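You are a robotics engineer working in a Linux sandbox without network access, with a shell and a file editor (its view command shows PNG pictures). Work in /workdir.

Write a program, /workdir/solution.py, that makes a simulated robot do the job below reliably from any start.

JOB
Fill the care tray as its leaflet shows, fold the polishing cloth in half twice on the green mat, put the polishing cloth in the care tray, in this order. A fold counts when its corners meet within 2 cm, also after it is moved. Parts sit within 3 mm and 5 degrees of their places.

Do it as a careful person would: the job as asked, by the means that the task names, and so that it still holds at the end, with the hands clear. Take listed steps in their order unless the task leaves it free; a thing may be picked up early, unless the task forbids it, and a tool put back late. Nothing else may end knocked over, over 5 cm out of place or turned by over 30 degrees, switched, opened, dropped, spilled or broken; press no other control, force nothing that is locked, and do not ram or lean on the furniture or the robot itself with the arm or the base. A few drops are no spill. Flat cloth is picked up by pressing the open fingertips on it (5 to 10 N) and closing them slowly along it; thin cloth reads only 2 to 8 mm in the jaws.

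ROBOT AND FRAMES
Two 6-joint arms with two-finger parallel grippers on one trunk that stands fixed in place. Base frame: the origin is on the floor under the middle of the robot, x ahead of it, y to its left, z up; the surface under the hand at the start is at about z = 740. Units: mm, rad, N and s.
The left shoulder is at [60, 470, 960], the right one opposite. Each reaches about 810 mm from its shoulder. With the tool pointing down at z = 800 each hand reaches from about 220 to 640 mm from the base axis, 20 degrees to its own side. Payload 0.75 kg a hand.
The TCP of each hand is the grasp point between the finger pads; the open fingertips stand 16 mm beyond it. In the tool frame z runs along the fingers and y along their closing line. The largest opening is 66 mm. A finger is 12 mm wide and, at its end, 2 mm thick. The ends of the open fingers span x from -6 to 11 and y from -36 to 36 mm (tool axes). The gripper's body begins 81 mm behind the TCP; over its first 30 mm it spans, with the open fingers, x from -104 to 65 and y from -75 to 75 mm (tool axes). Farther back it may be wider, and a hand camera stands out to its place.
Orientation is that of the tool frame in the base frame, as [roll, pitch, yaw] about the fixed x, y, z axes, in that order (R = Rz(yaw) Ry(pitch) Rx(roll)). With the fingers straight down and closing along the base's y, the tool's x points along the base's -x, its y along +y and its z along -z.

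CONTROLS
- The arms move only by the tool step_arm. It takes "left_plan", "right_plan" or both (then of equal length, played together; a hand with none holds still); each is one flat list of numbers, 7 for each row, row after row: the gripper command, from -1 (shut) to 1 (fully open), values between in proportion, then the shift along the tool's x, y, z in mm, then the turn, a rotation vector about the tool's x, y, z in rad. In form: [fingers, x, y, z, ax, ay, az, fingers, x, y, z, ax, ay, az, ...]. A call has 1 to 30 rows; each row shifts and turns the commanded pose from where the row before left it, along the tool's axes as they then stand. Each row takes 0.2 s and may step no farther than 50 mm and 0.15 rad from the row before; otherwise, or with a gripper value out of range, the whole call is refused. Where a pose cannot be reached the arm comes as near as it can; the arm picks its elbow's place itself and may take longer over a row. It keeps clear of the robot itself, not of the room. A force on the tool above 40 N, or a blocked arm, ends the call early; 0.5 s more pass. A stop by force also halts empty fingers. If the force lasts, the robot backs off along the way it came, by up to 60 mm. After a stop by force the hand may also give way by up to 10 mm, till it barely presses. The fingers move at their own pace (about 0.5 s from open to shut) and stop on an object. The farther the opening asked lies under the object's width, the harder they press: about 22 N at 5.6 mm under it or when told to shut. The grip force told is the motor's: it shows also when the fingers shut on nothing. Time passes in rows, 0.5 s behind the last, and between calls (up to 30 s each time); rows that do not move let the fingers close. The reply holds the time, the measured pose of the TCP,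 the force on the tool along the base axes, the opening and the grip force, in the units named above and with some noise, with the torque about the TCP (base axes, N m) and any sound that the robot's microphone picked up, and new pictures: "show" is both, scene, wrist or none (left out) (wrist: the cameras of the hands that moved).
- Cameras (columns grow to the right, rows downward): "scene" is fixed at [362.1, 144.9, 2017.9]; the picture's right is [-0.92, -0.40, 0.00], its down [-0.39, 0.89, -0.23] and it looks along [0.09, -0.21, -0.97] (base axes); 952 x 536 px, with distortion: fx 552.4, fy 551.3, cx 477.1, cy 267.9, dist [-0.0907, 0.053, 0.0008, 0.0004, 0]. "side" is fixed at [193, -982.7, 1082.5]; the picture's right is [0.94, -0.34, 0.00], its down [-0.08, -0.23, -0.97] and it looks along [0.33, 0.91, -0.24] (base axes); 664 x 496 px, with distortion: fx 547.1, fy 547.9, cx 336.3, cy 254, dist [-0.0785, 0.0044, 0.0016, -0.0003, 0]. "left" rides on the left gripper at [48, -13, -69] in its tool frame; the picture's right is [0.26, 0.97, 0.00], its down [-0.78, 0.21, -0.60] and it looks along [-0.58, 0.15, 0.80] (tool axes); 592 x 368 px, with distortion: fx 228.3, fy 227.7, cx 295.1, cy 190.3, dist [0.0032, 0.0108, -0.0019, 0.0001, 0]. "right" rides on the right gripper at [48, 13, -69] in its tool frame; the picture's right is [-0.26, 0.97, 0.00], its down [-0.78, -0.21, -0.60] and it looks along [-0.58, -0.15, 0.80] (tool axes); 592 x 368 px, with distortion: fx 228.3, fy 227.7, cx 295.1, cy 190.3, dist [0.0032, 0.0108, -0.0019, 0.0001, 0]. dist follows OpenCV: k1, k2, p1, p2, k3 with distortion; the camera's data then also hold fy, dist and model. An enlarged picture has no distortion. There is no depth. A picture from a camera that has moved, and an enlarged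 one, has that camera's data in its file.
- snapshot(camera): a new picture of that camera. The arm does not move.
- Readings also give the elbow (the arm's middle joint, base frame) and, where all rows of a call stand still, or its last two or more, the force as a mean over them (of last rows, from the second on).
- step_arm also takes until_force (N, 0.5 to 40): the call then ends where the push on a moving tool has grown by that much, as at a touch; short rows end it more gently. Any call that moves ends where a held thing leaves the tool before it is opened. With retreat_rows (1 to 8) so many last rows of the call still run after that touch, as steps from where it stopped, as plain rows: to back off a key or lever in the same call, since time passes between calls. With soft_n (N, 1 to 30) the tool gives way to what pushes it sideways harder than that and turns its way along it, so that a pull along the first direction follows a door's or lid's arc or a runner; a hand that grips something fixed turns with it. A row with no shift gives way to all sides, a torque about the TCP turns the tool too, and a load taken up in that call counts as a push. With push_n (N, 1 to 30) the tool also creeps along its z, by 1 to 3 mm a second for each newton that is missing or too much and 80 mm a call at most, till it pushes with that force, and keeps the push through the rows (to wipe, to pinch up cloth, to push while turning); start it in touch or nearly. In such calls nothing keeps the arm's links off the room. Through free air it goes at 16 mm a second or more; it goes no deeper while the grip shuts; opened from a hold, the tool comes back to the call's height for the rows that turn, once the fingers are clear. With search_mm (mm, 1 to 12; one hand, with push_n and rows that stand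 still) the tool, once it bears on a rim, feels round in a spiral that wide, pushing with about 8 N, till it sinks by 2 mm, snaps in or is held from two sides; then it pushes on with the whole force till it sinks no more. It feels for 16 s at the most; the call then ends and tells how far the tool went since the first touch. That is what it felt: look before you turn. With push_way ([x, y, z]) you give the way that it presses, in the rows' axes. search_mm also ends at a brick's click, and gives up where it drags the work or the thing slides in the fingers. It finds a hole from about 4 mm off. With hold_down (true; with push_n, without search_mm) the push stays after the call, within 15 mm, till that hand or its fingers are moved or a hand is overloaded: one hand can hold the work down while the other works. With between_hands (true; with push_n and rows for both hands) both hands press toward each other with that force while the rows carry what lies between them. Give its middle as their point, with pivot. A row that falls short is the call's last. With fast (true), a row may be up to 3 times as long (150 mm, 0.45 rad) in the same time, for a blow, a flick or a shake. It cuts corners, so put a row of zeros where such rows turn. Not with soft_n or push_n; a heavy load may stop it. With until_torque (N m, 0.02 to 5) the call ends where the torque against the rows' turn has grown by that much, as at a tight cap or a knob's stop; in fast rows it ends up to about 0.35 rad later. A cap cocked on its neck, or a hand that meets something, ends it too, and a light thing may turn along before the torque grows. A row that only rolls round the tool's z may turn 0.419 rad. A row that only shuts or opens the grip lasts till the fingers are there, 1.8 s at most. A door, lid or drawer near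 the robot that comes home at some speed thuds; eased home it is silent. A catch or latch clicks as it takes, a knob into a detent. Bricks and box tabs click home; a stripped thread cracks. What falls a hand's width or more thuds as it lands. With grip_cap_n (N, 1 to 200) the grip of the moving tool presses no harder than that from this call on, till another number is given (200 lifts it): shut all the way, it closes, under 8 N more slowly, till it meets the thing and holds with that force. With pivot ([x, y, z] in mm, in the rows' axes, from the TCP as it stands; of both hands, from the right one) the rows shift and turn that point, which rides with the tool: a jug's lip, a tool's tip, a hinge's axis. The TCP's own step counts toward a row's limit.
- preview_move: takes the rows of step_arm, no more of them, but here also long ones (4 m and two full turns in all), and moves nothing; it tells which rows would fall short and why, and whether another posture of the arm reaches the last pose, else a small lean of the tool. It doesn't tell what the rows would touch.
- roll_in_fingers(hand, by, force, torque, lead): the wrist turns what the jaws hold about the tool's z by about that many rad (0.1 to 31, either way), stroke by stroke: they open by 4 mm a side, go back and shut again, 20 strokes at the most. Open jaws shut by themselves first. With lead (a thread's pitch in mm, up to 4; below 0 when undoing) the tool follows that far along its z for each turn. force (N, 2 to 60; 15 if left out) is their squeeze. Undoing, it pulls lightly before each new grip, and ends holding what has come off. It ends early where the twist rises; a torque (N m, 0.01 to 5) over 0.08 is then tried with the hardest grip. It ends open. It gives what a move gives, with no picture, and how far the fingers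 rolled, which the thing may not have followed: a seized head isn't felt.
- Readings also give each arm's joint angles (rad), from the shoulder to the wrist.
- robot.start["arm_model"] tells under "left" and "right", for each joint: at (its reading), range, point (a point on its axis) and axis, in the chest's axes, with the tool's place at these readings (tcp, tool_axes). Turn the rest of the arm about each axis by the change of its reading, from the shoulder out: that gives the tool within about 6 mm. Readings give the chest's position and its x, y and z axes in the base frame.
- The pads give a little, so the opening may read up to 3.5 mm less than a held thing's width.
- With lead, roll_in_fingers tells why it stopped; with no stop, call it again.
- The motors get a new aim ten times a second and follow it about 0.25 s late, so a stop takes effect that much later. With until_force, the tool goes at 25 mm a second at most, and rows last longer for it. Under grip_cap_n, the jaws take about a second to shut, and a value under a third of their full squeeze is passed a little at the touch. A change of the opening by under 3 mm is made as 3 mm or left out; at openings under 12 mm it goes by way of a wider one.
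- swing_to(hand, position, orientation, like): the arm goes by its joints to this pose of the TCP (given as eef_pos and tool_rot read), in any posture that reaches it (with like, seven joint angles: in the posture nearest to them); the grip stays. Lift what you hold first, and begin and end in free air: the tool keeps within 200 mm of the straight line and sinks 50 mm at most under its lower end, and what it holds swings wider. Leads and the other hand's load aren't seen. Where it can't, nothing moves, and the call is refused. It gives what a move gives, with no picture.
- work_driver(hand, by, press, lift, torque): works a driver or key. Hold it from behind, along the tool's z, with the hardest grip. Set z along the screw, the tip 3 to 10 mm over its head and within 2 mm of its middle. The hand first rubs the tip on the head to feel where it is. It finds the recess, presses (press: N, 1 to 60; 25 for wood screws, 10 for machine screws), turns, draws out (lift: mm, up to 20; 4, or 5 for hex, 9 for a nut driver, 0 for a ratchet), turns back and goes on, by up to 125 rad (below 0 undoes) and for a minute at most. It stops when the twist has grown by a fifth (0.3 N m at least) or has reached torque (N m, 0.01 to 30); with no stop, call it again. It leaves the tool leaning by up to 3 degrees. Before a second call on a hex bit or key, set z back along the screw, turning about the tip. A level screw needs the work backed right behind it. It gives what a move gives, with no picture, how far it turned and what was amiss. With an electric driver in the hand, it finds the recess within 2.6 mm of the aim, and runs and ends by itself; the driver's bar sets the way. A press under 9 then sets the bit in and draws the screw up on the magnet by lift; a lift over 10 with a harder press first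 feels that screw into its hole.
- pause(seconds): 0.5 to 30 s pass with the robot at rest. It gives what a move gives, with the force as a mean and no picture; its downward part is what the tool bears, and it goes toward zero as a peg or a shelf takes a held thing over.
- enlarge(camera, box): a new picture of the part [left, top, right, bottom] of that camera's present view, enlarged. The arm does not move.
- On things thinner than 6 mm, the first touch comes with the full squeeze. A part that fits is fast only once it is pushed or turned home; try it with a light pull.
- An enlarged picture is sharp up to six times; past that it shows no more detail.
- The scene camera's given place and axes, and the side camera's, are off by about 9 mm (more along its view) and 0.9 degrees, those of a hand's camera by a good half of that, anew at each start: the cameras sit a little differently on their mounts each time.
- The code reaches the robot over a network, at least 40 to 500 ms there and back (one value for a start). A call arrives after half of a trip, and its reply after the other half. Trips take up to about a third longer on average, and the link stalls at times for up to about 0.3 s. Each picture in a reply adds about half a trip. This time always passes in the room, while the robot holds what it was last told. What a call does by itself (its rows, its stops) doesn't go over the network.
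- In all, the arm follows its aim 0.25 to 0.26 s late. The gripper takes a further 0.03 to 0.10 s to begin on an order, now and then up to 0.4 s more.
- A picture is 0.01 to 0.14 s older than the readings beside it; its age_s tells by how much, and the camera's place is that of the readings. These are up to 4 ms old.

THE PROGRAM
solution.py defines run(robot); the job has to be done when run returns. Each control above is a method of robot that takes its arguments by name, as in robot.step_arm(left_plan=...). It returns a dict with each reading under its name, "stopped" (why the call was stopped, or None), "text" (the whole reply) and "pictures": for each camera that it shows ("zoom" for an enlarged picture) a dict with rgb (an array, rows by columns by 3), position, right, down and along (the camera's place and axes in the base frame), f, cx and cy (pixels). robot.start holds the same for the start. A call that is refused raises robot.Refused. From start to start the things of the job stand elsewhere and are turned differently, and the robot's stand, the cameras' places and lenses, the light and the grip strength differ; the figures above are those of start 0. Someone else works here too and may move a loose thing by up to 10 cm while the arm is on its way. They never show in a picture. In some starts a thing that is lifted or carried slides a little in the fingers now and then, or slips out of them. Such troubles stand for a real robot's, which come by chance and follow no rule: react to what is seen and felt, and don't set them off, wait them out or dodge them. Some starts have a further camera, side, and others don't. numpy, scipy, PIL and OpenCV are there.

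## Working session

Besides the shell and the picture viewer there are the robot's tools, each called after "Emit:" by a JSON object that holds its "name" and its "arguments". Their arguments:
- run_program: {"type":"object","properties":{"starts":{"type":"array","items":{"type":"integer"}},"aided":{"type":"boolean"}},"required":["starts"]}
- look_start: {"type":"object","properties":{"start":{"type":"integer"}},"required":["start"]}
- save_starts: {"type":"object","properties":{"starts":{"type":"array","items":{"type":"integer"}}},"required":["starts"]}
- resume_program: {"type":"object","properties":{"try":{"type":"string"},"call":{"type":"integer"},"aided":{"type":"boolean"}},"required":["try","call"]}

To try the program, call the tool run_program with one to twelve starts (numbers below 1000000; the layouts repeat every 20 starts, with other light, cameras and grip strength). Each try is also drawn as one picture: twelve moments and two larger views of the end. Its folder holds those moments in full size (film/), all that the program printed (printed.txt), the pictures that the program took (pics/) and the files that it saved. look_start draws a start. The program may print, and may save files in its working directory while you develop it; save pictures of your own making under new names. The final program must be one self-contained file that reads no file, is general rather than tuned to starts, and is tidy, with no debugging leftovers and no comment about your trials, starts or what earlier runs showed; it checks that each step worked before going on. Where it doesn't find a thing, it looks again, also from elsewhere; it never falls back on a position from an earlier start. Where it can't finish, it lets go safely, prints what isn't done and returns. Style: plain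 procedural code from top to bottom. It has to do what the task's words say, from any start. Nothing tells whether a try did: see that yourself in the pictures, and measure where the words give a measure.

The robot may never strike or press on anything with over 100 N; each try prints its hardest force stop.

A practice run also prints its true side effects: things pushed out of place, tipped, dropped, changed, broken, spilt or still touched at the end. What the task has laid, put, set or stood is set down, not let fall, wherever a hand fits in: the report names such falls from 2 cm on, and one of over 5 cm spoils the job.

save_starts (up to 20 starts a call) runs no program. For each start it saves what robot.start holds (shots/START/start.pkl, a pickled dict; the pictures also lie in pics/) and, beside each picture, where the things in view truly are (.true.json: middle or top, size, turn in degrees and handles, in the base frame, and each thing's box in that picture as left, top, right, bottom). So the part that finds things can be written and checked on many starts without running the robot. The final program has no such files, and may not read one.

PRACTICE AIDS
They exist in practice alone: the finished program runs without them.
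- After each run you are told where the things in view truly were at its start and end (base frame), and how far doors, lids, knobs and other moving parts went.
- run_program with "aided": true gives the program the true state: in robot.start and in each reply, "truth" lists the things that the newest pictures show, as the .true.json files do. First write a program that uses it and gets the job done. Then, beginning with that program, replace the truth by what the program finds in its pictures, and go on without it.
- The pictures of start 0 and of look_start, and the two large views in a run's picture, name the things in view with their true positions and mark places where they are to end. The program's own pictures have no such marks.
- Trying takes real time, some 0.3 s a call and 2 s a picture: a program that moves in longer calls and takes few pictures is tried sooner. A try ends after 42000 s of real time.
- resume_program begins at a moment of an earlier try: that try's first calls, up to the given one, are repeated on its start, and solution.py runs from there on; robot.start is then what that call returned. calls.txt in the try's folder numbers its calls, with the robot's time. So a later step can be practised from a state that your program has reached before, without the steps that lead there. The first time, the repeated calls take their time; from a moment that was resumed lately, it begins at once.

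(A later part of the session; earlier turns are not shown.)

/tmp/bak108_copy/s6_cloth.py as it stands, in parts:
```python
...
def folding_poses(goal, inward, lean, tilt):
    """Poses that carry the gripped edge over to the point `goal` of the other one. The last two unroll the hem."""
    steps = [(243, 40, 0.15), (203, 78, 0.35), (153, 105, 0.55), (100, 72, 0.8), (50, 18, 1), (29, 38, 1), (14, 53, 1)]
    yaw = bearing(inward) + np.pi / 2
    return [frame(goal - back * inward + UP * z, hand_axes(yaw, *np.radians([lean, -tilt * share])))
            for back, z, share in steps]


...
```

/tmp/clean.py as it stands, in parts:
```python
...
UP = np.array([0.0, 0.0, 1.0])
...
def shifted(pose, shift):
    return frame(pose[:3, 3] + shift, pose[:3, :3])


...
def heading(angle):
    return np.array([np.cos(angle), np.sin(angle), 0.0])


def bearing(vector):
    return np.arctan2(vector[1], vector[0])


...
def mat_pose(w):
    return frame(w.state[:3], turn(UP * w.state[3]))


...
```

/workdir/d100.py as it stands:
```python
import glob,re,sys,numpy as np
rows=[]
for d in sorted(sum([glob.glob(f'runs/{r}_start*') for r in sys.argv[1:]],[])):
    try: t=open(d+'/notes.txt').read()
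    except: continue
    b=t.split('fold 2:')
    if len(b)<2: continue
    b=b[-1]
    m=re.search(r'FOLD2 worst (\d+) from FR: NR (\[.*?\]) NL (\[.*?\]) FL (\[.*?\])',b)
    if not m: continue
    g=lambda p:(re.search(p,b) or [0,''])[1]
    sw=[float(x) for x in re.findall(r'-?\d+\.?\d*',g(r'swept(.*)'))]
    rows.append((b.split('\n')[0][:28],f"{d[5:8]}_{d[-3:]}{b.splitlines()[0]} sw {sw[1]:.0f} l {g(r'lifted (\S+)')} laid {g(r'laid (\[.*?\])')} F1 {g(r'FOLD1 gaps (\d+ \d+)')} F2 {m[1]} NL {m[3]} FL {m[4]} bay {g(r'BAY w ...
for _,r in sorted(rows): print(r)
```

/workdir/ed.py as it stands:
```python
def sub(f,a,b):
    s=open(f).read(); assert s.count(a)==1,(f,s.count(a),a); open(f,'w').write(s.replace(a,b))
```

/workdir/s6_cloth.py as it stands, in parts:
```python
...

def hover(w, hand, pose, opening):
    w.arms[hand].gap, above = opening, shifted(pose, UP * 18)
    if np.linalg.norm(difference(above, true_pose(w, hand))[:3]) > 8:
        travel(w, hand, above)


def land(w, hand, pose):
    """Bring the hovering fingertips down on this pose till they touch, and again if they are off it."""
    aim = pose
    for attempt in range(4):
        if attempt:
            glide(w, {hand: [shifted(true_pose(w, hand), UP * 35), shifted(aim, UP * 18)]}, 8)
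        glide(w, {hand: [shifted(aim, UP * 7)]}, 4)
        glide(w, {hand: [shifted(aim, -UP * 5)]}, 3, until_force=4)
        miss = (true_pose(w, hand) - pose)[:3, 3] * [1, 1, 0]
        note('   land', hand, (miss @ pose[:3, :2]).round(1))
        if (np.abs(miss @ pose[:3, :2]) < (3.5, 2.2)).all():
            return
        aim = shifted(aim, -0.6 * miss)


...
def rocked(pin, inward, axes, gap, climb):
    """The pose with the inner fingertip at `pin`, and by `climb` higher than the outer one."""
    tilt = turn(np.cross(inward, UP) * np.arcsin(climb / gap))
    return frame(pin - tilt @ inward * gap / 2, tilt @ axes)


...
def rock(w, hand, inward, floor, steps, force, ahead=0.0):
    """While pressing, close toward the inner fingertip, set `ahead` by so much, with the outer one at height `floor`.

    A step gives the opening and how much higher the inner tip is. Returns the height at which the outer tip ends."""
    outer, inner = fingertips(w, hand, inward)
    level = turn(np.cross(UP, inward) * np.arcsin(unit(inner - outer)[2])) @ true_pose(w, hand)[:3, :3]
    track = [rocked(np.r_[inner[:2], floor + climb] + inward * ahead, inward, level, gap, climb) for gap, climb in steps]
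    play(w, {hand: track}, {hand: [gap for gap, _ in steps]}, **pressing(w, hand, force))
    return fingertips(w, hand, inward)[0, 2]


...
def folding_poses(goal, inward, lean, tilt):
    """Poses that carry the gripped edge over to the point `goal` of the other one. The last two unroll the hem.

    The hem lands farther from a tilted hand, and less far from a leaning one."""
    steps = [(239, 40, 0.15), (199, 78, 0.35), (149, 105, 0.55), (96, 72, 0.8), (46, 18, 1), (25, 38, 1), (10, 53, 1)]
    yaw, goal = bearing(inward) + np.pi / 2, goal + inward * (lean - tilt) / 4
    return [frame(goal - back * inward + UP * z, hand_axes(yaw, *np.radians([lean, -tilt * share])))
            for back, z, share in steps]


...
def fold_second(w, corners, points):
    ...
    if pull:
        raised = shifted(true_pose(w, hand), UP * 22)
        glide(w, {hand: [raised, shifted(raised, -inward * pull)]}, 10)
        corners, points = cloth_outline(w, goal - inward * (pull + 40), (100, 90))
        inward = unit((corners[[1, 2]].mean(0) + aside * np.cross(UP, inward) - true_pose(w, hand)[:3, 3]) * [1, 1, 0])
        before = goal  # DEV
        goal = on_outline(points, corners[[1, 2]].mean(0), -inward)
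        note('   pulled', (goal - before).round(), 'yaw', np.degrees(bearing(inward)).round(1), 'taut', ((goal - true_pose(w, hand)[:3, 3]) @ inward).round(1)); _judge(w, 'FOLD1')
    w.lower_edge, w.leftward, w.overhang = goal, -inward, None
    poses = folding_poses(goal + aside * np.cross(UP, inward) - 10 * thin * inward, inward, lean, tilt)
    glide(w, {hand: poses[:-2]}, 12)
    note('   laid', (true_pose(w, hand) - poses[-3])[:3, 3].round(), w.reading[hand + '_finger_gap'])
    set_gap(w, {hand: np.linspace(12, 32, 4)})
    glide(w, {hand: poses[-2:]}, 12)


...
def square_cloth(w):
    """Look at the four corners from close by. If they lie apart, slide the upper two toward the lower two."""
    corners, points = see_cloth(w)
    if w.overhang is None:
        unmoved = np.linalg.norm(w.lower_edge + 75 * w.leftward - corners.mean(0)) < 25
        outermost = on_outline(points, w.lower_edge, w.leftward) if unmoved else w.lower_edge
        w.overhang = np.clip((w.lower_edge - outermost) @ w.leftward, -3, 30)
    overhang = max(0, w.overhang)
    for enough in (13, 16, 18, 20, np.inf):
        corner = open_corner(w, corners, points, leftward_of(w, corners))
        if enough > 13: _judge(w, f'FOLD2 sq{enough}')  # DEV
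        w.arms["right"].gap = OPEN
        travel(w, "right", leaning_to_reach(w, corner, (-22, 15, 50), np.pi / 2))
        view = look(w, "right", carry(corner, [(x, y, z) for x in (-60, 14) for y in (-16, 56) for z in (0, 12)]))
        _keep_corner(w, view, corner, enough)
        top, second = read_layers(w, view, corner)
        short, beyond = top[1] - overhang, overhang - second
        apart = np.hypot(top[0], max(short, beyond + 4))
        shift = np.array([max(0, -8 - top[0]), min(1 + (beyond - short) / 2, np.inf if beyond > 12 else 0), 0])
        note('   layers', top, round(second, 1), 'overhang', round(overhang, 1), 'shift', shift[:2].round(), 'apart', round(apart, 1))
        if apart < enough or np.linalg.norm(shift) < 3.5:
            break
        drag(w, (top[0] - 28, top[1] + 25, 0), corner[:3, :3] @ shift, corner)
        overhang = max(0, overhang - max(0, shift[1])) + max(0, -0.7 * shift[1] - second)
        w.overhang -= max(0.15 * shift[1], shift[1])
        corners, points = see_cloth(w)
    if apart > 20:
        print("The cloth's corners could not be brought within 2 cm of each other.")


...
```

```bash
cd /workdir && cat s0_head.py s1_arm.py s7_run.py; cat d105.py; cat d104.py; cat q30.py
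```

```text
"""Fill the care tray, fold the polishing cloth twice and lay it in the tray.

Lengths are in mm. A pose is a 4 x 4 matrix in the base frame. A hand's pose is that of its
tip frame: the tool's axes, with the origin midway between the two fingertips.
"""
import re
from types import SimpleNamespace

import cv2
import numpy as np
from scipy import ndimage
from scipy.spatial import cKDTree
from scipy.spatial.transform import Rotation

HANDS = ("left", "right")
SIDE = {"left": 1, "right": -1}
UP = np.array([0.0, 0.0, 1.0])
ANY_TURN = np.radians(np.arange(0, 360, 15))

# The robot.
TIP = np.array([3.8, 0.0, 16.0])            # the tip frame's origin, from the TCP
OPEN = 66.0
TRUNK_FRONT = 190.0                         # a wrist has to stay ahead of this
HAND_BODY = [((-30, 30), (-75, 75), (-97, -108)),               # x, y and z ranges of the fingers' rail,
             ((38, 66), (-32, 32), (-76, -100)),                # the camera
             ((-110, -30), (-40, 40), (-112, -123))]            # and the motor
FINGER = [(0, -5, 5, 0, 2), (-43, -22, 15, 4.5, 23), (-52, -26, 21, 5, 27),     # sections: z, x range, y range
          (-64, -30, 24, 6, 27), (-97, -25, 15, 8, 27)]
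MOVING_JOINTS = [0, 1, 3, 4, 5, 6]
FRICTION = np.radians([0.14, 0.05, 0.42, 0.18, 0.22, 0.18])     # how far a joint trails its aim,
LOAD_FRICTION = np.radians([0.0, 0.48, 0.0, 0.0, 0.0, 0.0])     # how much more for a lever of 300 mm,
DROOP = np.radians([0.0, 0.62, 0.53, 0.4, 0.4, 0.0])            # and its sag for that lever

# The bench. Heights count from the bench top, places in the tray from the tray's middle.
BENCH_Z = 740.0
MAT_HALF, MAT_TOP, CLOTH_TOP = (175.0, 180.0), 2.0, 3.6
TRAY_HALF, TRAY_TOP, TRAY_FLOOR, TRAY_WALL = (165.0, 106.0), 30.0, 4.0, 6.0
INSERT_TOP, INSERT_END, HOLE_DEPTH = 22.0, -48.0, 16.0
BAY_MIDDLE = 56.0
CLEARANCE = 0.7

# The cloth.
CLOTH_SIZE = 288.0
PINCH_INSET = 22.0                          # how far inside its side edges the flat cloth is pinched
PINCH_OPENINGS = (38.5, 41.0, 46.0)
LAYER = 0.7                                 # the thickness of a layer of cloth under a fingertip
SCOOP_DEPTHS = {2: 35.5, 4: 38.0}           # how far inside their edge so many layers are pinned for a scoop
SCOOP_OPENING = 52.0
TIP_CLEAR = 6.0                             # a fingertip that high over the mat is off the cloth
NEAREST_CREASE = 322.0                      # the first crease lies at least that far ahead of the robot
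FIRST_FOLD = [                              # the hands' way over the mat: x, height, tilt in degrees, slack
    (10, 155, 0, 0), (0, 125, 10, 0), (-60, 75, 26, 0), (-110, 30, 32, 0), (-145, 12, 32, 0), (-145, 12, 32, 4),
    (-150, 130, 0, -10)]

# The parts, in the leaflet's order. Round ones are stacks of (colour, from height, to height,
# lower radius, upper radius); the sticks are boxes. "hole" is the place shown on the leaflet,
# "width" what goes into that hole, and "grips" the heights at which the fingertips may hold.
PARTS = {
    "polish tin": dict(hole=(-121, 66), width=50, height=36, grips=(31,), stack=[
        ("green", 0, 26, 25, 25), ("grey", 26, 35, 25.5, 25.5), ("white", 35, 35.1, 25.5, 25.5)]),
    "wax brush": dict(hole=(-136, 4), width=24, height=82, grips=(34, 50), stack=[
        ("wood", 0, 30, 10.8, 12), ("wood", 30, 44, 12, 11), ("grey", 44, 56, 11, 11),
        ("black", 56, 76, 10, 13.3), ("black", 76, 82, 13.3, 10.5)]),
    "oil bottle": dict(hole=(-73, 20), width=32, height=88.4, grips=(42, 54), stack=[
        ("amber", 0, 3, 14.5, 16), ("amber", 3, 60, 16, 16), ("amber", 60, 72, 16, 9.5),
        ("white", 72, 87.4, 9.7, 9.7), ("white", 87.4, 88.4, 9.7, 8.7)]),
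    "beech pen": dict(hole=(-69, -35), width=16, height=96, grips=(48, 74), stack=[
        ("labelled", 0, 62, 8, 8), ("beech", 62, 94.5, 8.5, 8.5), ("beech", 94.5, 96, 8.5, 7.6)]),
    "white pen": dict(hole=(-69, -80), width=16, height=96, grips=(48, 74), stack=[
        ("labelled", 0, 62, 8, 8), ("white", 62, 94.5, 8.5, 8.5), ("white", 94.5, 96, 8.5, 7.6)]),
    "beech stick": dict(hole=(-124, -36), box=(8, 12), width=24, height=60, grips=(40, 51), colour="beech"),
    "white stick": dict(hole=(-124, -80), box=(8, 12), width=24, height=60, grips=(40, 51), colour="white"),
}
STAND = dict(box=(20, 60), height=22, colour="wood")

# Colours as (brightness, red over green, blue over green) in logs, against the mat, and their spread.
COLOURS = {
    "white": ((0.38, 0.24, 0.07), (0.2, 0.05, 0.06)), "beech": ((0.16, 0.56, -0.19), (0.26, 0.085, 0.08)),
    "amber": ((-0.25, 0.64, -0.25), (0.2, 0.11, 0.18)), "wood": ((0.1, 0.4, -0.17), (0.26, 0.045, 0.06)),
    "black": ((-0.36, 0.32, 0.05), (0.25, 0.05, 0.06)), "green": ((-0.28, -0.11, -0.05), (0.18, 0.1, 0.07)),
}

# Where the unknowns lie in the vector that the pictures refine. The first four are the mat's x, y, z and yaw.
TRAY, SCENE = slice(4, 7), slice(7, 13)
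ARM = {"left": slice(13, 37), "right": slice(37, 61)}
UNKNOWNS = 61
SLACK_SPREAD = np.r_[[0.5] * 3, np.radians([0.12] * 3)]


class Stuck(Exception):
    """The job cannot go on."""


class Setback(Exception):
    """A step did not work: lift the hands, look again and repeat it."""


# ---------------------------------------------------------------- geometry

def turn(vector):
    return cv2.Rodrigues(np.asarray(vector, float))[0]


def turn_of(matrix):
    return Rotation.from_matrix(matrix).as_rotvec()


def frame(place, axes=None):
    pose = np.eye(4)
    pose[:3, 3] = place
    if axes is not None:
        pose[:3, :3] = axes
    return pose


def carry(pose, points):
    return np.asarray(points, float) @ pose[:3, :3].T + pose[:3, 3]


def shifted(pose, shift):
    return frame(pose[:3, 3] + shift, pose[:3, :3])


def nudged(pose, twist):
    return frame(pose[:3, 3] + twist[:3], turn(twist[3:]) @ pose[:3, :3])


def difference(pose, start):
    return np.r_[pose[:3, 3] - start[:3, 3], turn_of(pose[:3, :3] @ start[:3, :3].T)]


def heading(angle):
    return np.array([np.cos(angle), np.sin(angle), 0.0])


def bearing(vector):
    return np.arctan2(vector[1], vector[0])


def wrap(angle, period=2 * np.pi):
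    return (angle + period / 2) % period - period / 2


def unit(vectors):
    return vectors / (np.linalg.norm(vectors, axis=-1, keepdims=True) + 1e-12)


def squared_up(matrix):
    u, _, v = np.linalg.svd(matrix)
    return u @ v


def hand_axes(yaw, lean=0.0, side_lean=0.0):
    """Fingers down, the camera looking toward yaw; a lean swings the fingertips that way."""
    return turn(UP * yaw) @ turn([side_lean, 0, 0]) @ turn([0, -lean, 0]) @ np.diag([-1.0, 1.0, -1.0])


# ---------------------------------------------------------------- the arms

def make_arm(start, hand):
    model = start["arm_model"][hand]
    chest = frame(start["chest position"], squared_up(np.array(start["chest axes"]).T))
    tool = chest @ frame(model["tcp"], squared_up(np.array(model["tool_axes"]).T))
    points = carry(chest, model["point"])[MOVING_JOINTS]
    return SimpleNamespace(
        at=np.array(model["at"])[MOVING_JOINTS], limits=np.array(model["range"])[MOVING_JOINTS],
        points=points, axes=unit(np.array(model["axis"])[MOVING_JOINTS] @ chest[:3, :3].T),
        tip=tool @ frame(TIP), shoulder=points[1], lead=np.zeros(6), gap=OPEN, lens=None, last_look=None,
        holds=None, held=None, load=0.0, trail=[], barred=[])


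def chain(arm, joints):
    """The tip's pose at these joint angles, with each joint's point and axis."""
    pose, points, axes = np.eye(4), [], []
    for point, axis, angle in zip(arm.points, arm.axes, joints - arm.at):
        points.append(carry(pose, point))
        axes.append(pose[:3, :3] @ axis)
        rotation = turn(axis * angle)
        pose = pose @ frame(point - rotation @ point, rotation)
    return pose @ arm.tip, np.array(points), np.array(axes)


def joint_twists(pose, points, axes):
    return np.vstack([np.cross(axes, pose[:3, 3] - points).T, axes.T])


def levers(pose, points, axes):
    """The lever of the weight about each joint, in units of 300 mm."""
    weights = np.array([points[4]] * 3 + [pose[:3, 3]] * 3)
    return (np.cross(weights - points, -UP) * axes).sum(1) / 300


def solve_joints(arm, goal, joints, true_pose=None):
    scale = np.array([1, 1, 1, 200, 200, 200.0])
    for _ in range(25):
        pose, points, axes = chain(arm, joints)
        error = difference(goal, true_pose(joints) if true_pose else pose) * scale
        if np.abs(error).max() < 0.01:
            break
        twists = joint_twists(pose, points, axes) * scale[:, None]
        step = np.linalg.solve(twists.T @ twists + 25 * np.eye(6), twists.T @ error)
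        joints = joints + step * min(1, 0.4 / np.abs(step).max())
    return joints


def read_pose(w, hand):
    axes = Rotation.from_euler("xyz", w.reading[hand + "_tool_rot"]).as_matrix()
    return frame(w.reading[hand + "_eef_pos"], axes) @ frame(TIP)


def read_joints(w, hand):
    return solve_joints(w.arms[hand], read_pose(w, hand), np.array(w.reading[hand + "_joint angles"])[MOVING_JOINTS])


def true_pose(w, hand, joints=None):
    """Where the tip really is at these readings, by the errors that the pictures have shown."""
    arm, errors = w.arms[hand], w.state[ARM[hand]]
    joints = read_joints(w, hand) if joints is None else joints
    bend = np.r_[0, errors[6:8], 0, errors[8], 0] * levers(*chain(arm, joints))
    pose = shifted(chain(arm, joints + errors[:6] + bend)[0], errors[9:12])
    return nudged(pose @ nudged(np.eye(4), errors[12:18]), errors[18:24])


def error_twists(w, hand, joints):
    """How the tip's true pose changes with each of that arm's errors."""
    pose, points, axes = chain(w.arms[hand], joints)
    twists = joint_twists(pose, points, axes)
    bends = (twists * levers(pose, points, axes))[:, [1, 2, 4]]
    return np.hstack([twists, bends, np.eye(6)[:, :3], np.kron(np.eye(2), pose[:3, :3]), np.eye(6)])


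def reach_to_spare(w, hand, pose, twisted=False):
    """How far the arm is from being stretched out at this pose; -1 if its wrist could not take it.

    The forearm may roll by more than a right angle only if `twisted` allows it."""
    arm = w.arms[hand]
    if any(np.linalg.norm(difference(pose, barred) * [1, 1, 0, 250, 250, 250]) < 60 for barred in arm.barred):
        return -1
    upper, fore, tool = np.linalg.norm(np.diff(np.vstack([arm.points[[1, 2, 4]], arm.tip[:3, 3]]), axis=0), axis=1)
    to_wrist = pose[:3, 3] - tool * pose[:3, 2] - arm.shoulder
    span, out = np.linalg.norm(to_wrist), heading(bearing(to_wrist))
    if not 190 < span < upper + fore or to_wrist @ out < 150 or to_wrist[0] + arm.shoulder[0] < TRUNK_FRONT:
        return -1
    slope = np.arcsin(to_wrist[2] / span) - np.arccos((span ** 2 + fore ** 2 - upper ** 2) / (2 * span * fore))
    forearm = out * np.cos(slope) + UP * np.sin(slope)
    hinge, bend = unit(np.cross(forearm, pose[:3, 2])), np.arccos(forearm @ pose[:3, 2])
    least_bend, least_hinge = (0.2, -0.9) if twisted else (0.3, 0)
    fits = least_bend < bend < 1.9 and hinge @ np.cross(UP, out) > least_hinge and hinge @ pose[:3, 1] > -0.88
    return upper + fore - span if fits else -1


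def within_reach(w, hand, pose):
    return reach_to_spare(w, hand, pose) > 12


def call(w, control, **arguments):
    reply = getattr(w.robot, control)(**arguments)
    if "left_eef_pos" in reply:
        w.reading = reply
    return reply


def aim_of(arm, joints, lead):
    """The TCP pose to ask for so that the soft joints come to rest at these angles."""
    return chain(arm, joints + lead - DROOP * levers(*chain(arm, joints)))[0] @ frame(-TIP)


def friction(arm, joints):
    return FRICTION + LOAD_FRICTION * np.abs(levers(*chain(arm, joints)))


def joints_for(w, hand, pose, near):
    return solve_joints(w.arms[hand], pose, near, lambda angles: true_pose(w, hand, angles))


def plan_rows(w, hand, poses, gaps, presses):
    """Rows that lead the tip through these true poses; for each, the joints' aim and their run one way.

    In free air each joint is aimed ahead by its friction. A pressing hand would only skid from that."""
    arm, joints, rows, states = w.arms[hand], read_joints(w, hand), [], []
    lead, run = arm.lead, np.zeros(6)
    aim = aim_of(arm, joints, lead)
    for pose, gap in zip(poses, gaps):
        following = joints_for(w, hand, pose, joints)
        change, band = following - joints, friction(arm, following)
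        lead = lead if presses else np.clip(lead + 3 * change, -band, band)
        run = np.where(run * change < 0, change, run + change)
        step = np.linalg.inv(aim) @ aim_of(arm, following, lead)
        shift, rotation = step[:3, 3], turn_of(step[:3, :3])
        share = min(1, 49 / (np.linalg.norm(shift) + 1e-9), 0.148 / (np.linalg.norm(rotation) + 1e-9))
        rows += [float(value) for value in (2 * gap / OPEN - 1, *(shift * share), *(rotation * share))]
        aim, joints = aim @ frame(shift * share, turn(rotation * share)), following
        states.append((joints + lead, run, float(gap)))
    return rows, states


def note_lead(w, hand, aimed, run):
    """A joint that has been running trails its aim by its friction; one that stuck, by what is read."""
    joints = read_joints(w, hand)
    band = friction(w.arms[hand], joints)
    stuck = np.clip(aimed - joints, -1.5 * band, 1.5 * band)
    w.arms[hand].lead = np.where(np.abs(run) > 0.7 * band + np.radians(0.3), np.sign(run) * band, stuck)


def check_grip(w, hand):
    arm = w.arms[hand]
    if w.reading[hand + "_finger_gap"] < 0.4 * arm.load:
        name, arm.holds, arm.load = arm.holds, None, 0.0
        if name:
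            w.parts[name] = frame([*(true_pose(w, hand) @ arm.held)[:2, 3], bench_z(w)])
        raise Setback(f"the {name or 'cloth'} slipped out of the {hand} hand")


def play(w, tracks, gaps=None, **options):
    """Move through the poses of each hand's track, one a row. Returns whether a touch ended the move.

    A call that presses begins with a few still rows, in which the push builds up."""
    count, done, presses = len(next(iter(tracks.values()))), 0, "push_n" in options
    gaps = {hand: np.broadcast_to((gaps or {}).get(hand, w.arms[hand].gap), count) for hand in tracks}
    while done < count:
        size = count - done if count - done <= 30 else min(30, (count - done + 1) // 2)
        rows = ([done] * 4 * presses + list(range(done, done + size)))[:30]
        plans = {hand: plan_rows(w, hand, [track[k] for k in rows], gaps[hand][rows], presses)
                 for hand, track in tracks.items()}
        reply = call(w, "step_arm", show="none", **{hand + "_plan": plans[hand][0] for hand in plans}, **options)
        stopped, short = reply["stopped"], re.search(r"out of reach.*?row (\d+)", reply["text"])
        row = re.search(r"row (\d+)", stopped or "") or short
        if short: note('   !! short', len(w.robot.log), reply['text'][short.start():][:140])  # DEV
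        last = int(np.clip(int(row[1]) if row else len(rows), 1, len(rows))) - 1
        for hand, (_, states) in plans.items():
            aimed, run, w.arms[hand].gap = states[last]
            w.arms[hand].trail += tracks[hand][done:rows[last] + 1]
            note_lead(w, hand, aimed, run)
        for hand in tracks:
            check_grip(w, hand)
        if stopped and "left the tool" not in stopped and not presses:
            if "until_force" in options:
                return True
            raise Setback(stopped)
        done = rows[last] + 1
        for hand in tracks if short and done == count else ():
            if np.linalg.norm((true_pose(w, hand) - tracks[hand][-1])[:3, 3]) > 15:
                w.arms[hand].barred.append(tracks[hand][-1])
                raise Setback(f"a pose was out of the {hand} hand's reach")
    return False


def glide(w, paths, stride=30.0, gaps=None, **options):
    """Go along straight pieces through each hand's list of poses, easing in and out."""
    paths = {hand: [true_pose(w, hand)] + list(poses) for hand, poses in paths.items()}
    steps = {hand: [difference(b, a) for a, b in zip(poses, poses[1:])] for hand, poses in paths.items()}
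    lengths = np.max([[max(np.linalg.norm(step[:3]) / stride, np.linalg.norm(step[3:]) / 0.1, 1e-6) for step in own]
                      for own in steps.values()], axis=0)
    marks = np.r_[0, np.cumsum(lengths)]
    pace = np.ones(int(np.ceil(marks[-1])) + (2 if marks[-1] > 1.5 else 0))
    pace[[0, -1]] = 0.4
    along = np.cumsum(pace) / pace.sum() * marks[-1]
    pieces = np.clip(np.searchsorted(marks, along) - 1, 0, len(lengths) - 1)
    shares = (along - marks[pieces]) / lengths[pieces]
    tracks = {hand: [nudged(paths[hand][k], steps[hand][k] * share) for k, share in zip(pieces, shares)]
              for hand in paths}
    return play(w, tracks, gaps, **options)


def set_gap(w, gaps, **options):
    """Take each hand's fingers through its list of openings, one a row, while the arms stand still."""
    plans = {hand + "_plan": [float(value) for gap in series for value in (2 * gap / OPEN - 1, 0, 0, 0, 0, 0, 0)]
             for hand, series in gaps.items()}
    if call(w, "step_arm", show="none", **plans, **options)["stopped"]:
        call(w, "step_arm", show="none", **{name: plan[-7:] * 3 for name, plan in plans.items()})
    for hand, series in gaps.items():
        w.arms[hand].gap, w.arms[hand].load = float(series[-1]), 0.0


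def park_pose(w, hand):
    return frame(w.arms[hand].shoulder + [200, 110 * SIDE[hand], 30], hand_axes(0.0))


# ---------------------------------------------------------------- the job

def persist(w, step, *arguments, tries=8):
    """Repeat a step after each setback, that often at the most."""
    for attempt in range(tries):
        try:
            for hand in HANDS if attempt else ():
                rise(w, hand, 130)
            return step(w, *arguments)
        except Setback as setback:
            print(f"Trying again: {setback}.")
            note('SETBACK', setback, len(w.robot.log))
    raise Stuck(f"a step failed {tries} times")


def clear_hands(w):
    """Set down what a hand still holds, and take both hands away."""
    for hand in HANDS:
        name = w.arms[hand].holds
        if name:
            set_down(w, hand, standing_places(name, relay_spot(w, name)))
        park(w, hand)


def run(robot):
    w = begin(robot)
    steps = [("finding the mat and the tray", survey)]
    steps += [(f"putting the {name} in the tray", bring_to_tray, name) for name in PARTS]
    steps += [("checking the filled tray", check_tray),
              ("folding the cloth once", change_cloth, fold_first, "flat", "folded once"),
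              ("folding it a second time", change_cloth, fold_second, "folded once", "folded twice"),
              ("squaring its corners", square_cloth),
              ("putting it in the tray", change_cloth, stow_cloth, "folded twice", "in the tray")]
    for index, (_, *step) in enumerate(steps):
        try:
            persist(w, *step)
        except (Stuck, robot.Refused) as trouble:
            print(f"Stopped: {trouble}. Not done: {', '.join(step[0] for step in steps[index:])}.")
            try:
                persist(w, clear_hands, tries=3)
            except (Stuck, robot.Refused) as trouble:
                print(f"The hands could not be taken away: {trouble}.")
            return
    print("The parts and the folded cloth are in the tray.")
import sys,pickle,glob,re,numpy as np,types
np.set_printoptions(precision=1,suppress=True,linewidth=170)
src=''.join(open(f).read() for f in sorted(glob.glob('s[0-8]_*.py'))); G={'note':lambda *a:None}; exec(src,G); g=types.SimpleNamespace(**G)
out=[]
for d in sorted(sum([glob.glob(f'runs/{r}_start*') for r in sys.argv[1:]],[])):
    try:
        t=open(d+'/notes.txt').read()
        ck=re.findall(r'checkpoint (\w+) after call (\d+)',t[:t.index('plan [')])[-1]
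        w=types.SimpleNamespace(**pickle.load(open(f'{d}/ckpt_{ck[0]}.pkl','rb'))); L=pickle.load(open(d+'/log.pkl','rb'))
    except Exception as e: continue
    lands=re.findall(r'land (\w+) \[(.*?)\]',t[t.index('plan ['):t.index('HANG')]); i=0; prev=None
    for k in range(int(ck[1]),len(L)):
        n,kw,r=L[k]
        if i>=len(lands): break
        if n=='step_arm' and kw.get('until_force')==4:
            hand=lands[i][0]; miss=np.array(lands[i][1].split(),float); first=prev!=hand; prev=hand; i+=1
            P=[]
            for rr in (L[k-2][2] if 'left_eef_pos' in L[k-2][2] else L[k-3][2],L[k-1][2],r):
                w.reading=rr; P.append(g.true_pose(w,hand))
            loc=lambda p:np.r_[((p-P[2])[:3,3]*[1,1,0])@P[2][:3,:2]+miss,p[2,3]-g.bench_z(w)]
            out.append((d[5:],hand,first,loc(P[0]),loc(P[1]),loc(P[2]),re.search(r'row (\d+)',r['stopped'] or 'row 0')[1],len(kw[hand+'_plan'])//7))
pickle.dump(out,open('v/lands.pkl','wb'))
for hand in ('left','right'):
  for first in (True,False):
    A=np.array([np.r_[x[3:6]] for x in out if x[1]==hand and x[2]==first]); print(hand,first,len(A)); print(' mean',A.mean(0)); print(' sd  ',A.std(0),' sd of last leg',(A[:,6:8]-A[:,3:5]).std(0),'corr y',np.corrcoef(A[:,4],A[:,7])[0,1].round(2))
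for x in out:
    if x[0] in('121_start541','121_start547'): print(x)
import glob,re,sys,numpy as np
R=[]
for d in sorted(sum([glob.glob(f'runs/{r}_start*') for r in sys.argv[1:]],[])):
    try: t=open(d+'/notes.txt').read()
    except: continue
    if 'layers' not in t or 'fold 2:' not in t: continue
    pre=t[:t.index('laid')]; post=t[t.index('laid'):]
    O0=np.array(eval(re.findall(r'cloth (\[\[.*\]\])',pre)[-1])); O1=np.array(eval(re.findall(r'cloth (\[\[.*\]\])',post)[1]))
    C=np.array(eval(re.search(r'corner (\[\[.*\]\])',post)[1])); lay=re.search(r'layers \[(.*?)\] (\S+) overhang (\S+) shift \[(.*?)\] apart (\S+)',post)
    true=min(C[1,1],C[2,1])-C[:,1].min()
    R.append((true,f"{d[5:8]}_{d[-3:]} true oh {true} corner moved {(O1-O0)[2]} near {(O1-O0)[1]} y NL,NR,FR,FL {C[:,1]} top [{lay[1]}] sec {lay[2]} mid oh {lay[3]} sh [{lay[4]}]",-(O1-O0)[2,1]))
R.sort()
z=[r[2] for r in R if r[0]==0]; print(len(z),'with no overshoot: corner moved out by',np.mean(z).round(1),np.std(z).round(1),min(z),max(z))
for r in R:
    if r[0]>0: print(re.sub(' +',' ',r[1]))


STATES = {520: ('116', 'step12'), 509: ('109', 'step9'), 507: ('109', 'step9'), 516: ('116', 'step10'), 518: ('116', 'step10')}
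def run(robot):
    n = _start_no(); w = _load(robot, f'{STATES[n][0]}_start{n}', STATES[n][1]); w.robot.start.setdefault('truth', [])
    if STATES[n][1] != 'step12':
        persist(w, change_cloth, fold_second, "folded once", "folded twice")
        persist(w, square_cloth)
    else: w.overhang += 4.2
    persist(w, change_cloth, stow_cloth, "folded twice", "in the tray")
```

```bash
cd /workdir && python3 d105.py 096 103 107 116 121 2>&1 | tail -30; python3 d103.py 107 116 121 | tail -50; cat d103.py
```

```text
left True 34
 mean [-0.   1.4 23.  -1.   1.3 12.2 -1.   0.9  6.4]
 sd   [1.6 1.8 1.2 1.2 1.9 2.1 0.8 1.4 0.8]  sd of last leg [1.2 1.7] corr y 0.49
left False 11
 mean [ 0.   0.7 28.2  0.8 -1.3 10.6  0.3 -1.1  5.9]
 sd   [0.9 1.3 1.9 0.9 1.3 1.6 0.8 1.6 0.3]  sd of last leg [0.9 1. ] corr y 0.81
right True 34
 mean [-0.2  0.5 20.1  0.1 -1.4 15.9  0.1 -1.3  7.3]
 sd   [1.9 2.1 1.5 1.3 1.6 2.  1.2 1.6 3. ]  sd of last leg [0.9 1.2] corr y 0.71
right False 16
 mean [ 0.5  0.5 28.   0.9  1.5 10.4  0.3  0.7  6.3]
 sd   [1.5 1.9 3.4 1.  2.4 1.9 1.  1.7 0.9]  sd of last leg [1.1 2.3] corr y 0.45
('121_start541', 'left', True, array([-1. ,  0.6, 23.4]), array([-0.1,  0.8, 11.2]), array([-1.9,  2.9,  6.3]), '7', 7)
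('121_start541', 'left', False, array([ 0.7, -2. , 26.8]), array([ 0.6, -2.2, 10.9]), array([ 0.3, -2.4,  5.9]), '5', 7)
('121_start541', 'left', False, array([-0.7, -0.9, 26.8]), array([ 2.3, -3.4,  9.2]), array([ 0.4, -1.1,  6.1]), '5', 6)
('121_start541', 'right', True, array([-0.2, -1.6, 22. ]), array([-0.8, -2.7, 17.8]), array([-0.8, -0.8,  6.4]), '8', 9)
('121_start547', 'left', True, array([-2.7, -2.4, 23. ]), array([ 0.7,  1.4, 11.7]), array([-0.4,  2.2,  6.6]), '6', 7)
('121_start547', 'right', True, array([-0.8,  2.1, 21.9]), array([-1.6, -2.6, 16.6]), array([-1.6, -3.5,  6.3]), '9', 9)
('121_start547', 'right', False, array([ 3.4,  1.4, 29.2]), array([ 0.3,  1.8, 11.6]), array([1.5, 4. , 6.6]), '5', 7)
('121_start547', 'right', False, array([-2.7, -3.4, 30.2]), array([ 0.6, -0.9, 10.5]), array([ 0.8, -0.3,  6.3]), '5', 6)
left 24
[[ 0.4 24.   6.5  0.   1.8 18.6]
 [-0.5 25.7  6.3  0.7  1.9 19.5]
 [-1.3 24.7  6.4  0.5  1.8 19. ]]
[[1.3 1.1 0.8 0.2 0.6 5.3]
 [2.1 1.5 0.8 0.4 0.7 5.6]
 [1.9 1.5 0.7 0.5 0.7 5.4]]
116_517 l along -1.8 -2.1 -3.1 in 22.7 25.9 24.0 z 6.2 5.8 6.0 roll -0.2  1.1 lean 16 hang [132, 130] 
121_541 l along -1.7 -4.9 -5.4 in 23.9 24.0 23.1 z 6.1 6.0 6.0 roll -0.0  0.7 lean 20 hang [116, 130] <<<
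121_540 l along -1.3 -3.5 -3.9 in 23.4 26.5 25.0 z 8.2 8.1 8.2 roll -0.1  1.0 lean 32 hang [134, 132] 
116_519 l along -1.2 -1.5 -2.2 in 24.9 25.7 24.7 z 6.3 6.0 6.1 roll -0.2  0.5 lean 16 hang [134, 133] 
121_542 l along  1.8 -1.1 -2.2 in 25.8 26.9 24.7 z 5.3 5.0 5.5 roll  0.2  0.5 lean 17 hang [130, 127] 
116_514 l along  1.9  1.5  0.1 in 24.7 26.9 25.3 z 6.6 6.3 6.6 roll -0.0  0.5 lean 16 hang [133, 133] 
121_550 l along  2.5  1.4  0.5 in 24.1 26.8 25.6 z 6.3 6.3 6.5 roll  0.1  0.8 lean 16 hang [133, 129] 
121_547 l along  3.0  2.6  2.0 in 22.4 22.0 21.2 z 6.6 6.8 6.8 roll  0.3  0.6 lean 16 hang [147, 110] <<<
right 24
[[ 1.  21.8  6.6 -0.1  3.1 17.1]
 [-0.3 23.6  6.1 -0.9  3.2 18. ]
 [-1.  22.6  6.2 -0.6  3.  17.5]]
[[1.6 1.2 1.7 0.2 0.3 2. ]
 [1.5 1.2 0.8 0.3 0.3 2.3]
 [1.6 1.1 0.8 0.4 0.3 2.2]]
116_517 r along -2.2 -0.9 -2.8 in 23.2 24.4 22.7 z 5.4 5.3 5.4 roll  0.4 -0.8 lean 16 hang [133, 131] 
116_521 r along -1.9  0.5 -1.3 in 21.0 22.4 21.6 z 6.9 7.0 7.3 roll  0.2 -0.8 lean 16 hang [134, 132] 
116_512 r along -1.6 -0.5 -2.1 in 19.7 23.5 21.8 z 4.8 4.8 4.9 roll  0.4 -0.8 lean 16 hang [133, 132] 
121_542 r along -0.9 -2.8 -4.6 in 20.9 22.3 21.6 z 5.4 5.4 5.9 roll  0.2 -0.9 lean 16 hang [134, 132] 
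116_514 r along  2.7  0.1 -0.2 in 21.8 24.1 23.5 z 6.2 6.0 6.1 roll  0.2 -1.0 lean 20 hang [134, 132] 
116_515 r along  2.8 -2.0 -2.4 in 20.2 21.5 21.1 z 13.3 6.6 6.7 roll -0.2 -1.8 lean 24 hang [134, 133] 
121_544 r along  2.9  1.9  1.1 in 22.0 25.3 23.9 z 6.2 5.8 6.1 roll -0.3 -1.3 lean 16 hang [134, 132] 
121_560 r along  3.1  0.5 -0.6 in 22.2 24.7 23.9 z 6.5 6.2 6.4 roll -0.1 -1.1 lean 16 hang [134, 133] 
import sys,pickle,glob,re,numpy as np,types
src=''.join(open(f).read() for f in sorted(glob.glob('s[0-8]_*.py'))); G={'note':lambda *a:None}; exec(src,G); g=types.SimpleNamespace(**G)
out=[]
for d in sorted(sum([glob.glob(f'runs/{r}_start*') for r in sys.argv[1:]],[])):
    try:
        t=open(d+'/notes.txt').read(); h=eval(re.search(r'HANG near, far (.*)',t)[1])
        ck=re.findall(r'checkpoint (\w+) after call (\d+)',t[:t.index('plan [')])[-1]
        w=types.SimpleNamespace(**pickle.load(open(f'{d}/ckpt_{ck[0]}.pkl','rb'))); L=pickle.load(open(d+'/log.pkl','rb'))
    except Exception as e: continue
    C=None; seen=set(); last=None
    for k in range(int(ck[1]),len(L)):
        n,kw,r=L[k]
        c=[x for x in r.get('truth',[]) if x['name']=='polishing cloth']
        if c and not seen and r['pictures']: C=g.carry(g.mat_pose(w),np.array(c[0]['own_corners'],float)-w.true_mat+[0,0,2])
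        if n=='step_arm' and kw.get("push_n")==9.0:
            hand='left' if 'left_plan' in kw else 'right'
            if hand in seen: continue
            seen.add(hand); a,b=(C[0],C[3]) if hand=='left' else (C[1],C[2]); mid=(a+b)/2; far=g.unit(b-a); inw=np.cross(far,g.UP)*g.SIDE[hand]
            P=[]
            for rr in (last,r,L[k+1][2]):
                w.reading=rr; p=g.true_pose(w,hand); P.append(((p[:3,3]-mid)@far,(p[:3,3]-mid)@inw,p[2,3]-g.bench_z(w),np.degrees(np.arcsin(p[2,1])),np.degrees(np.arcsin(abs(p[:3,1]@inw))),np.degrees(np.arccos(-p[2,2]))))
            hh=h[:2] if hand=='left' else h[2:]
            out.append((hand,P[0][0],f"{d[5:8]}_{d[-3:]} {hand[0]} along {P[0][0]:4.1f} {P[1][0]:4.1f} {P[2][0]:4.1f} in {P[0][1]:4.1f} {P[1][1]:4.1f} {P[2][1]:4.1f} z {P[0][2]:3.1f} {P[1][2]:3.1f} {P[2][2]:3.1f} roll {P[0][3]:4.1f} {P[1][3]:4.1f} lean {P[0][5]:.0f} hang {hh} {'<<<' if abs(hh[0]-hh[1])>6 else ''}",P))
        if 'left_eef_pos' in r: last=r
        if len(seen)==2: break
pickle.dump(out,open('v/pinches.pkl','wb'))
for hand in ('left','right'):
    R=sorted(x for x in out if x[0]==hand); A=np.array([x[3] for x in R]); print(hand,len(R)); print(A.mean(0).round(1)); print(A.std(0).round(1))
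    for i,x in enumerate(R):
        if i<4 or i>=len(R)-4 or '<<<' in x[2]: print(x[2])
```

```bash
cd /workdir && python3 d104.py 107 116 121 | cut -c1-220; python3 d100.py 116 121 | cut -c1-220
```

```text
14 with no overshoot: corner moved out by -1.1 0.6 -2 0
116_521 true oh 1 corner moved [-1 1] near [-1 2] y NL,NR,FR,FL [12 2 4 1] top [-0.25 10.3 ] sec 0 mid oh 0 sh [ 0. -4.]
121_544 true oh 1 corner moved [0 1] near [-1 2] y NL,NR,FR,FL [7 2 3 1] top [-5.75 7.55] sec 0 mid oh 0 sh [ 0. -3.]
121_547 true oh 1 corner moved [0 2] near [-1 2] y NL,NR,FR,FL [24 1 13 0] top [-20. 23.8] sec 0 mid oh 0 sh [ 12. -11.]
121_550 true oh 1 corner moved [1 3] near [0 1] y NL,NR,FR,FL [8 2 4 1] top [-11.25 6.8 ] sec 0.2 mid oh 0 sh [ 3. -3.]
121_553 true oh 1 corner moved [0 2] near [0 2] y NL,NR,FR,FL [8 3 3 2] top [-5. 8.8] sec 0 mid oh 0 sh [ 0. -3.]
121_556 true oh 1 corner moved [1 2] near [-1 3] y NL,NR,FR,FL [8 3 3 2] top [-6.5 8.3] sec 0 mid oh 0 sh [ 0. -3.]
121_540 true oh 3 corner moved [ 3 -2] near [0 0] y NL,NR,FR,FL [7 6 4 1] top [0. 5.3] sec 0 mid oh 2.8 sh [0 0]
121_545 true oh 3 corner moved [-1 0] near [0 0] y NL,NR,FR,FL [7 4 4 1] top [-3. 6.3] sec 0 mid oh 0 sh [ 0. -2.]
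121_541 true oh 8 corner moved [5 3] near [-1 10] y NL,NR,FR,FL [19 18 12 4] top [-21.25 20.55] sec 0 mid oh 0 sh [13. -9.]
121_548 true oh 8 corner moved [-4 -6] near [-5 2] y NL,NR,FR,FL [18 9 15 1] top [-4.75 16.55] sec 0 mid oh 0 sh [ 0. -7.]
121_548 left lean 0 tilt 0 pull 30 length 288 sw 36 l 4.2 laid [1. 0. 1.] F1 8 6 F2 17 NL [-5, 3, 8] FL [-6, -14, 7] bay 20
116_514 left lean 0 tilt 0 pull 60 length 287 sw 31 l 4.9 laid [-0.  3. -2.] F1 2 3 F2 16 NL [-7, 10, 9] FL [-6, 6, 4] bay 11
116_523 left lean 0 tilt 0 pull 60 length 288 sw 32 l 4.8 laid [ 2.  2. -2.] F1 2 2 F2 17 NL [-4, 10, 11] FL [-2, 6, 5] bay 8
121_550 left lean 0 tilt 0 pull 60 length 288 sw 38 l 4.1 laid [ 0.  1. -1.] F1 8 4 F2 14 NL [-10, 4, 6] FL [-4, -3, 3] bay 12
116_513 left lean 0 tilt 12 pull 90 length 288 sw 32 l 4.6 laid [ 1. -1. -2.] F1 2 4 F2 15 NL [-8, 3, 8] FL [-6, -2, 4] bay 10
121_553 left lean 0 tilt 12 pull 90 length 289 sw 31 l 4.5 laid [1. 1. 0.] F1 5 3 F2 12 NL [-5, 5, 8] FL [-6, -1, 5] bay 11
121_545 left lean 0 tilt 18 pull 30 length 287 sw 36 l 5.2 laid [2. 0. 1.] F1 5 3 F2 12 NL [-4, 3, 8] FL [-3, -3, 4] bay 9
116_521 left lean 0 tilt 18 pull 90 length 288 sw 34 l 4.6 laid [ 0.  1. -1.] F1 5 3 F2 13 NL [-1, 8, 6] FL [-4, -3, 3] bay 14
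121_541 left lean 0 tilt 24 pull 90 length 281 sw 42 l 2.6 laid [ 2.  1. -0.] F1 49 5 F2 30 NL [-16, 8, 15] FL [5, -8, 1] bay 201
116_527 left lean 0 tilt 6 pull 30 length 288 sw 33 l 4.8 laid [ 1.  1. -0.] F1 6 3 F2 13 NL [-4, 7, 7] FL [-7, -1, 4] bay 14
121_547 left lean 0 tilt 6 pull 30 length 292 sw 34 l 3.7 laid [ 1.  1. -1.] F1 42 13 F2 31 NL [-9, 11, 15] FL [-23, -13, 2] bay 31
116_515 left lean 0 tilt 6 pull 60 length 288 sw 37 l 4.8 laid [ 2.  1. -1.] F1 2 2 F2 17 NL [-4, 10, 10] FL [-4, 5, 4] bay 9
116_512 left lean 0 tilt 6 pull 90 length 288 sw 35 l 4.5 laid [ 2.  2. -2.] F1 2 3 F2 14 NL [-8, 5, 7] FL [-6, 0, 3] bay 8
116_516 left lean 0 tilt 6 pull 90 length 289 sw 39 l 4.8 laid [ 1.  0. -0.] F1 29 2 F2 24 NL [-2, 16, 15] FL [-5, 1, 3] bay 16
116_517 left lean 0 tilt 6 pull 90 length 288 sw 36 l 6.7 laid [-0.  1. -1.] F1 3 2 F2 15 NL [-5, 9, 8] FL [-5, 5, 6] bay 9
116_518 left lean 0 tilt 6 pull 90 length 288 sw 31 l 5.4 laid [ 1.  1. -0.] F1 30 2 F2 23 NL [-1, 15, 15] FL [-6, 0, 3] bay 14
116_519 left lean 0 tilt 6 pull 90 length 287 sw 36 l 4.5 laid [ 1. -1.  0.] F1 3 2 F2 14 NL [-6, 6, 11] FL [-6, 0, 4] bay 11
121_542 left lean 0 tilt 6 pull 90 length 289 sw 39 l 5.1 laid [ 0.  2. -1.] F1 5 3 F2 14 NL [-6, 5, 8] FL [-6, -1, 5] bay 12
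121_544 left lean 0 tilt 6 pull 90 length 288 sw 37 l 4.8 laid [-2. -1. -0.] F1 5 1 F2 15 NL [-8, 4, 11] FL [-7, -2, 5] bay 10
121_556 left lean 0 tilt 6 pull 90 length 288 sw 32 l 4.5 laid [-0.  2. -0.] F1 4 2 F2 14 NL [-7, 6, 8] FL [-8, 0, 4] bay 9
121_558 left lean 0 tilt 6 pull 90 length 287 sw 34 l 4.9 laid [1. 1. 1.] F1 4 2 F2 13 NL [-4, 6, 8] FL [-5, 0, 4] bay 10
116_520 right lean 24 tilt 0 pull 0 length 289 sw 32 l 5.1 laid [ 2.  1. -2.] F1  F2 23 NL [6, 20, 7] FL [6, 16, 4] bay 190
121_540 right lean 24 tilt 0 pull 0 length 288 sw 32 l 4.9 laid [-0. -2. -1.] F1  F2 9 NL [2, 3, 8] FL [3, -3, 3] bay 19
121_560 right lean 24 tilt 0 pull 0 length 288 sw 38 l 4.8 laid [ 2.  1. -2.] F1  F2 13 NL [1, 6, 10] FL [2, 2, 3] bay 14
```

```bash
cd /workdir && mkdir -p bak121 && cp s?_*.py bak121/ && cat > /tmp/e.py <<'EOF'
from ed import sub
f='s6_cloth.py'
sub(f,'''def land(w, hand, pose):
    """Bring the hovering fingertips down on this pose till they touch, and again if they are off it."""
    aim = pose
''','''def land(w, hand, pose, drift=0.0):
    """Bring the hovering fingertips down on this pose till they touch, and again if they are off it.

    `drift` is how far forward the soft arm tends to land."""
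    aim = shifted(pose, -drift * mat_pose(w)[:3, 0])
''')
sub(f,"aim = shifted(aim, -0.6 * miss)","aim = shifted(aim, -0.4 * miss)")
sub(f,'''        hover(w, hand, pose, opening)
        land(w, hand, pose)
''','''        hover(w, hand, pose, opening)
        land(w, hand, pose, 1.2)
''')
sub(f,'''    track = [rocked(np.r_[inner[:2], floor + climb] + inward * ahead, inward, level, gap, climb) for gap, climb in steps]
''','''    pin = np.r_[inner[:2], floor] + inward * ahead
    track = [rocked(pin + UP * climb, inward, level, gap, climb) for gap, climb in steps]
''')
sub(f,'''    The hem lands farther from a tilted hand, and less far from a leaning one."""
''','''    The hem lands farther from a tilted hand; from a leaning one less far, and more to the front."""
''')
sub(f,'''    yaw, goal = bearing(inward) + np.pi / 2, goal + inward * (lean - tilt) / 4
''','''    yaw = bearing(inward) + np.pi / 2
    goal = goal + (inward * (lean - tilt) - heading(yaw) * lean) / 4
''')
sub(f,"    w.lower_edge, w.leftward, w.overhang = goal, -inward, None\n","    w.lower_edge, w.lower_corner, w.leftward, w.overhang = goal, corners[2], -inward, None\n")
sub(f,'''    if w.overhang is None:
        unmoved = np.linalg.norm(w.lower_edge + 75 * w.leftward - corners.mean(0)) < 25
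        outermost''','''    unmoved = np.linalg.norm(w.lower_edge + 75 * w.leftward - corners.mean(0)) < 25
    if w.overhang is None:
        outermost''')
sub(f,"    overhang = max(0, w.overhang)\n    for enough","    overhang = max(0, w.overhang, unmoved * ((w.lower_corner - corners[2]) @ w.leftward + 1))\n    for enough")
EOF
PYTHONPATH=. python3 /tmp/e.py; grep -n "lower_edge" s?_*.py; cat r1.py; cat build.sh; python3 final.py /tmp/x.py
```

```text
s3_survey.py:16:        lower_edge=np.zeros(3),     # a point of the edge onto which the second fold was laid,
s6_cloth.py:378:    w.lower_edge, w.lower_corner, w.leftward, w.overhang = goal, corners[2], -inward, None
s6_cloth.py:417:    unmoved = np.linalg.norm(w.lower_edge + 75 * w.leftward - corners.mean(0)) < 25
s6_cloth.py:419:        outermost = on_outline(points, w.lower_edge, w.leftward) if unmoved else w.lower_edge
s6_cloth.py:420:        w.overhang = np.clip((w.lower_edge - outermost) @ w.leftward, -3, 30)

_begin, _persist = begin, persist
def begin(robot):
    w = _begin(robot); m = _truth(robot.start).get('green mat_top'); w.true_mat = m['top'] if m else None; w.step_no = 0
    return w
def persist(w, step, *arguments, **kw):
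    _persist(w, step, *arguments, **kw); w.step_no += 1; _save(w, f'step{w.step_no}')
#!/bin/bash
cd /workdir; cat s[0-8]_*.py "$@" devhook.py > solution.py; python3 -m py_compile solution.py
unused top: []
2112 lines; longest 120
```

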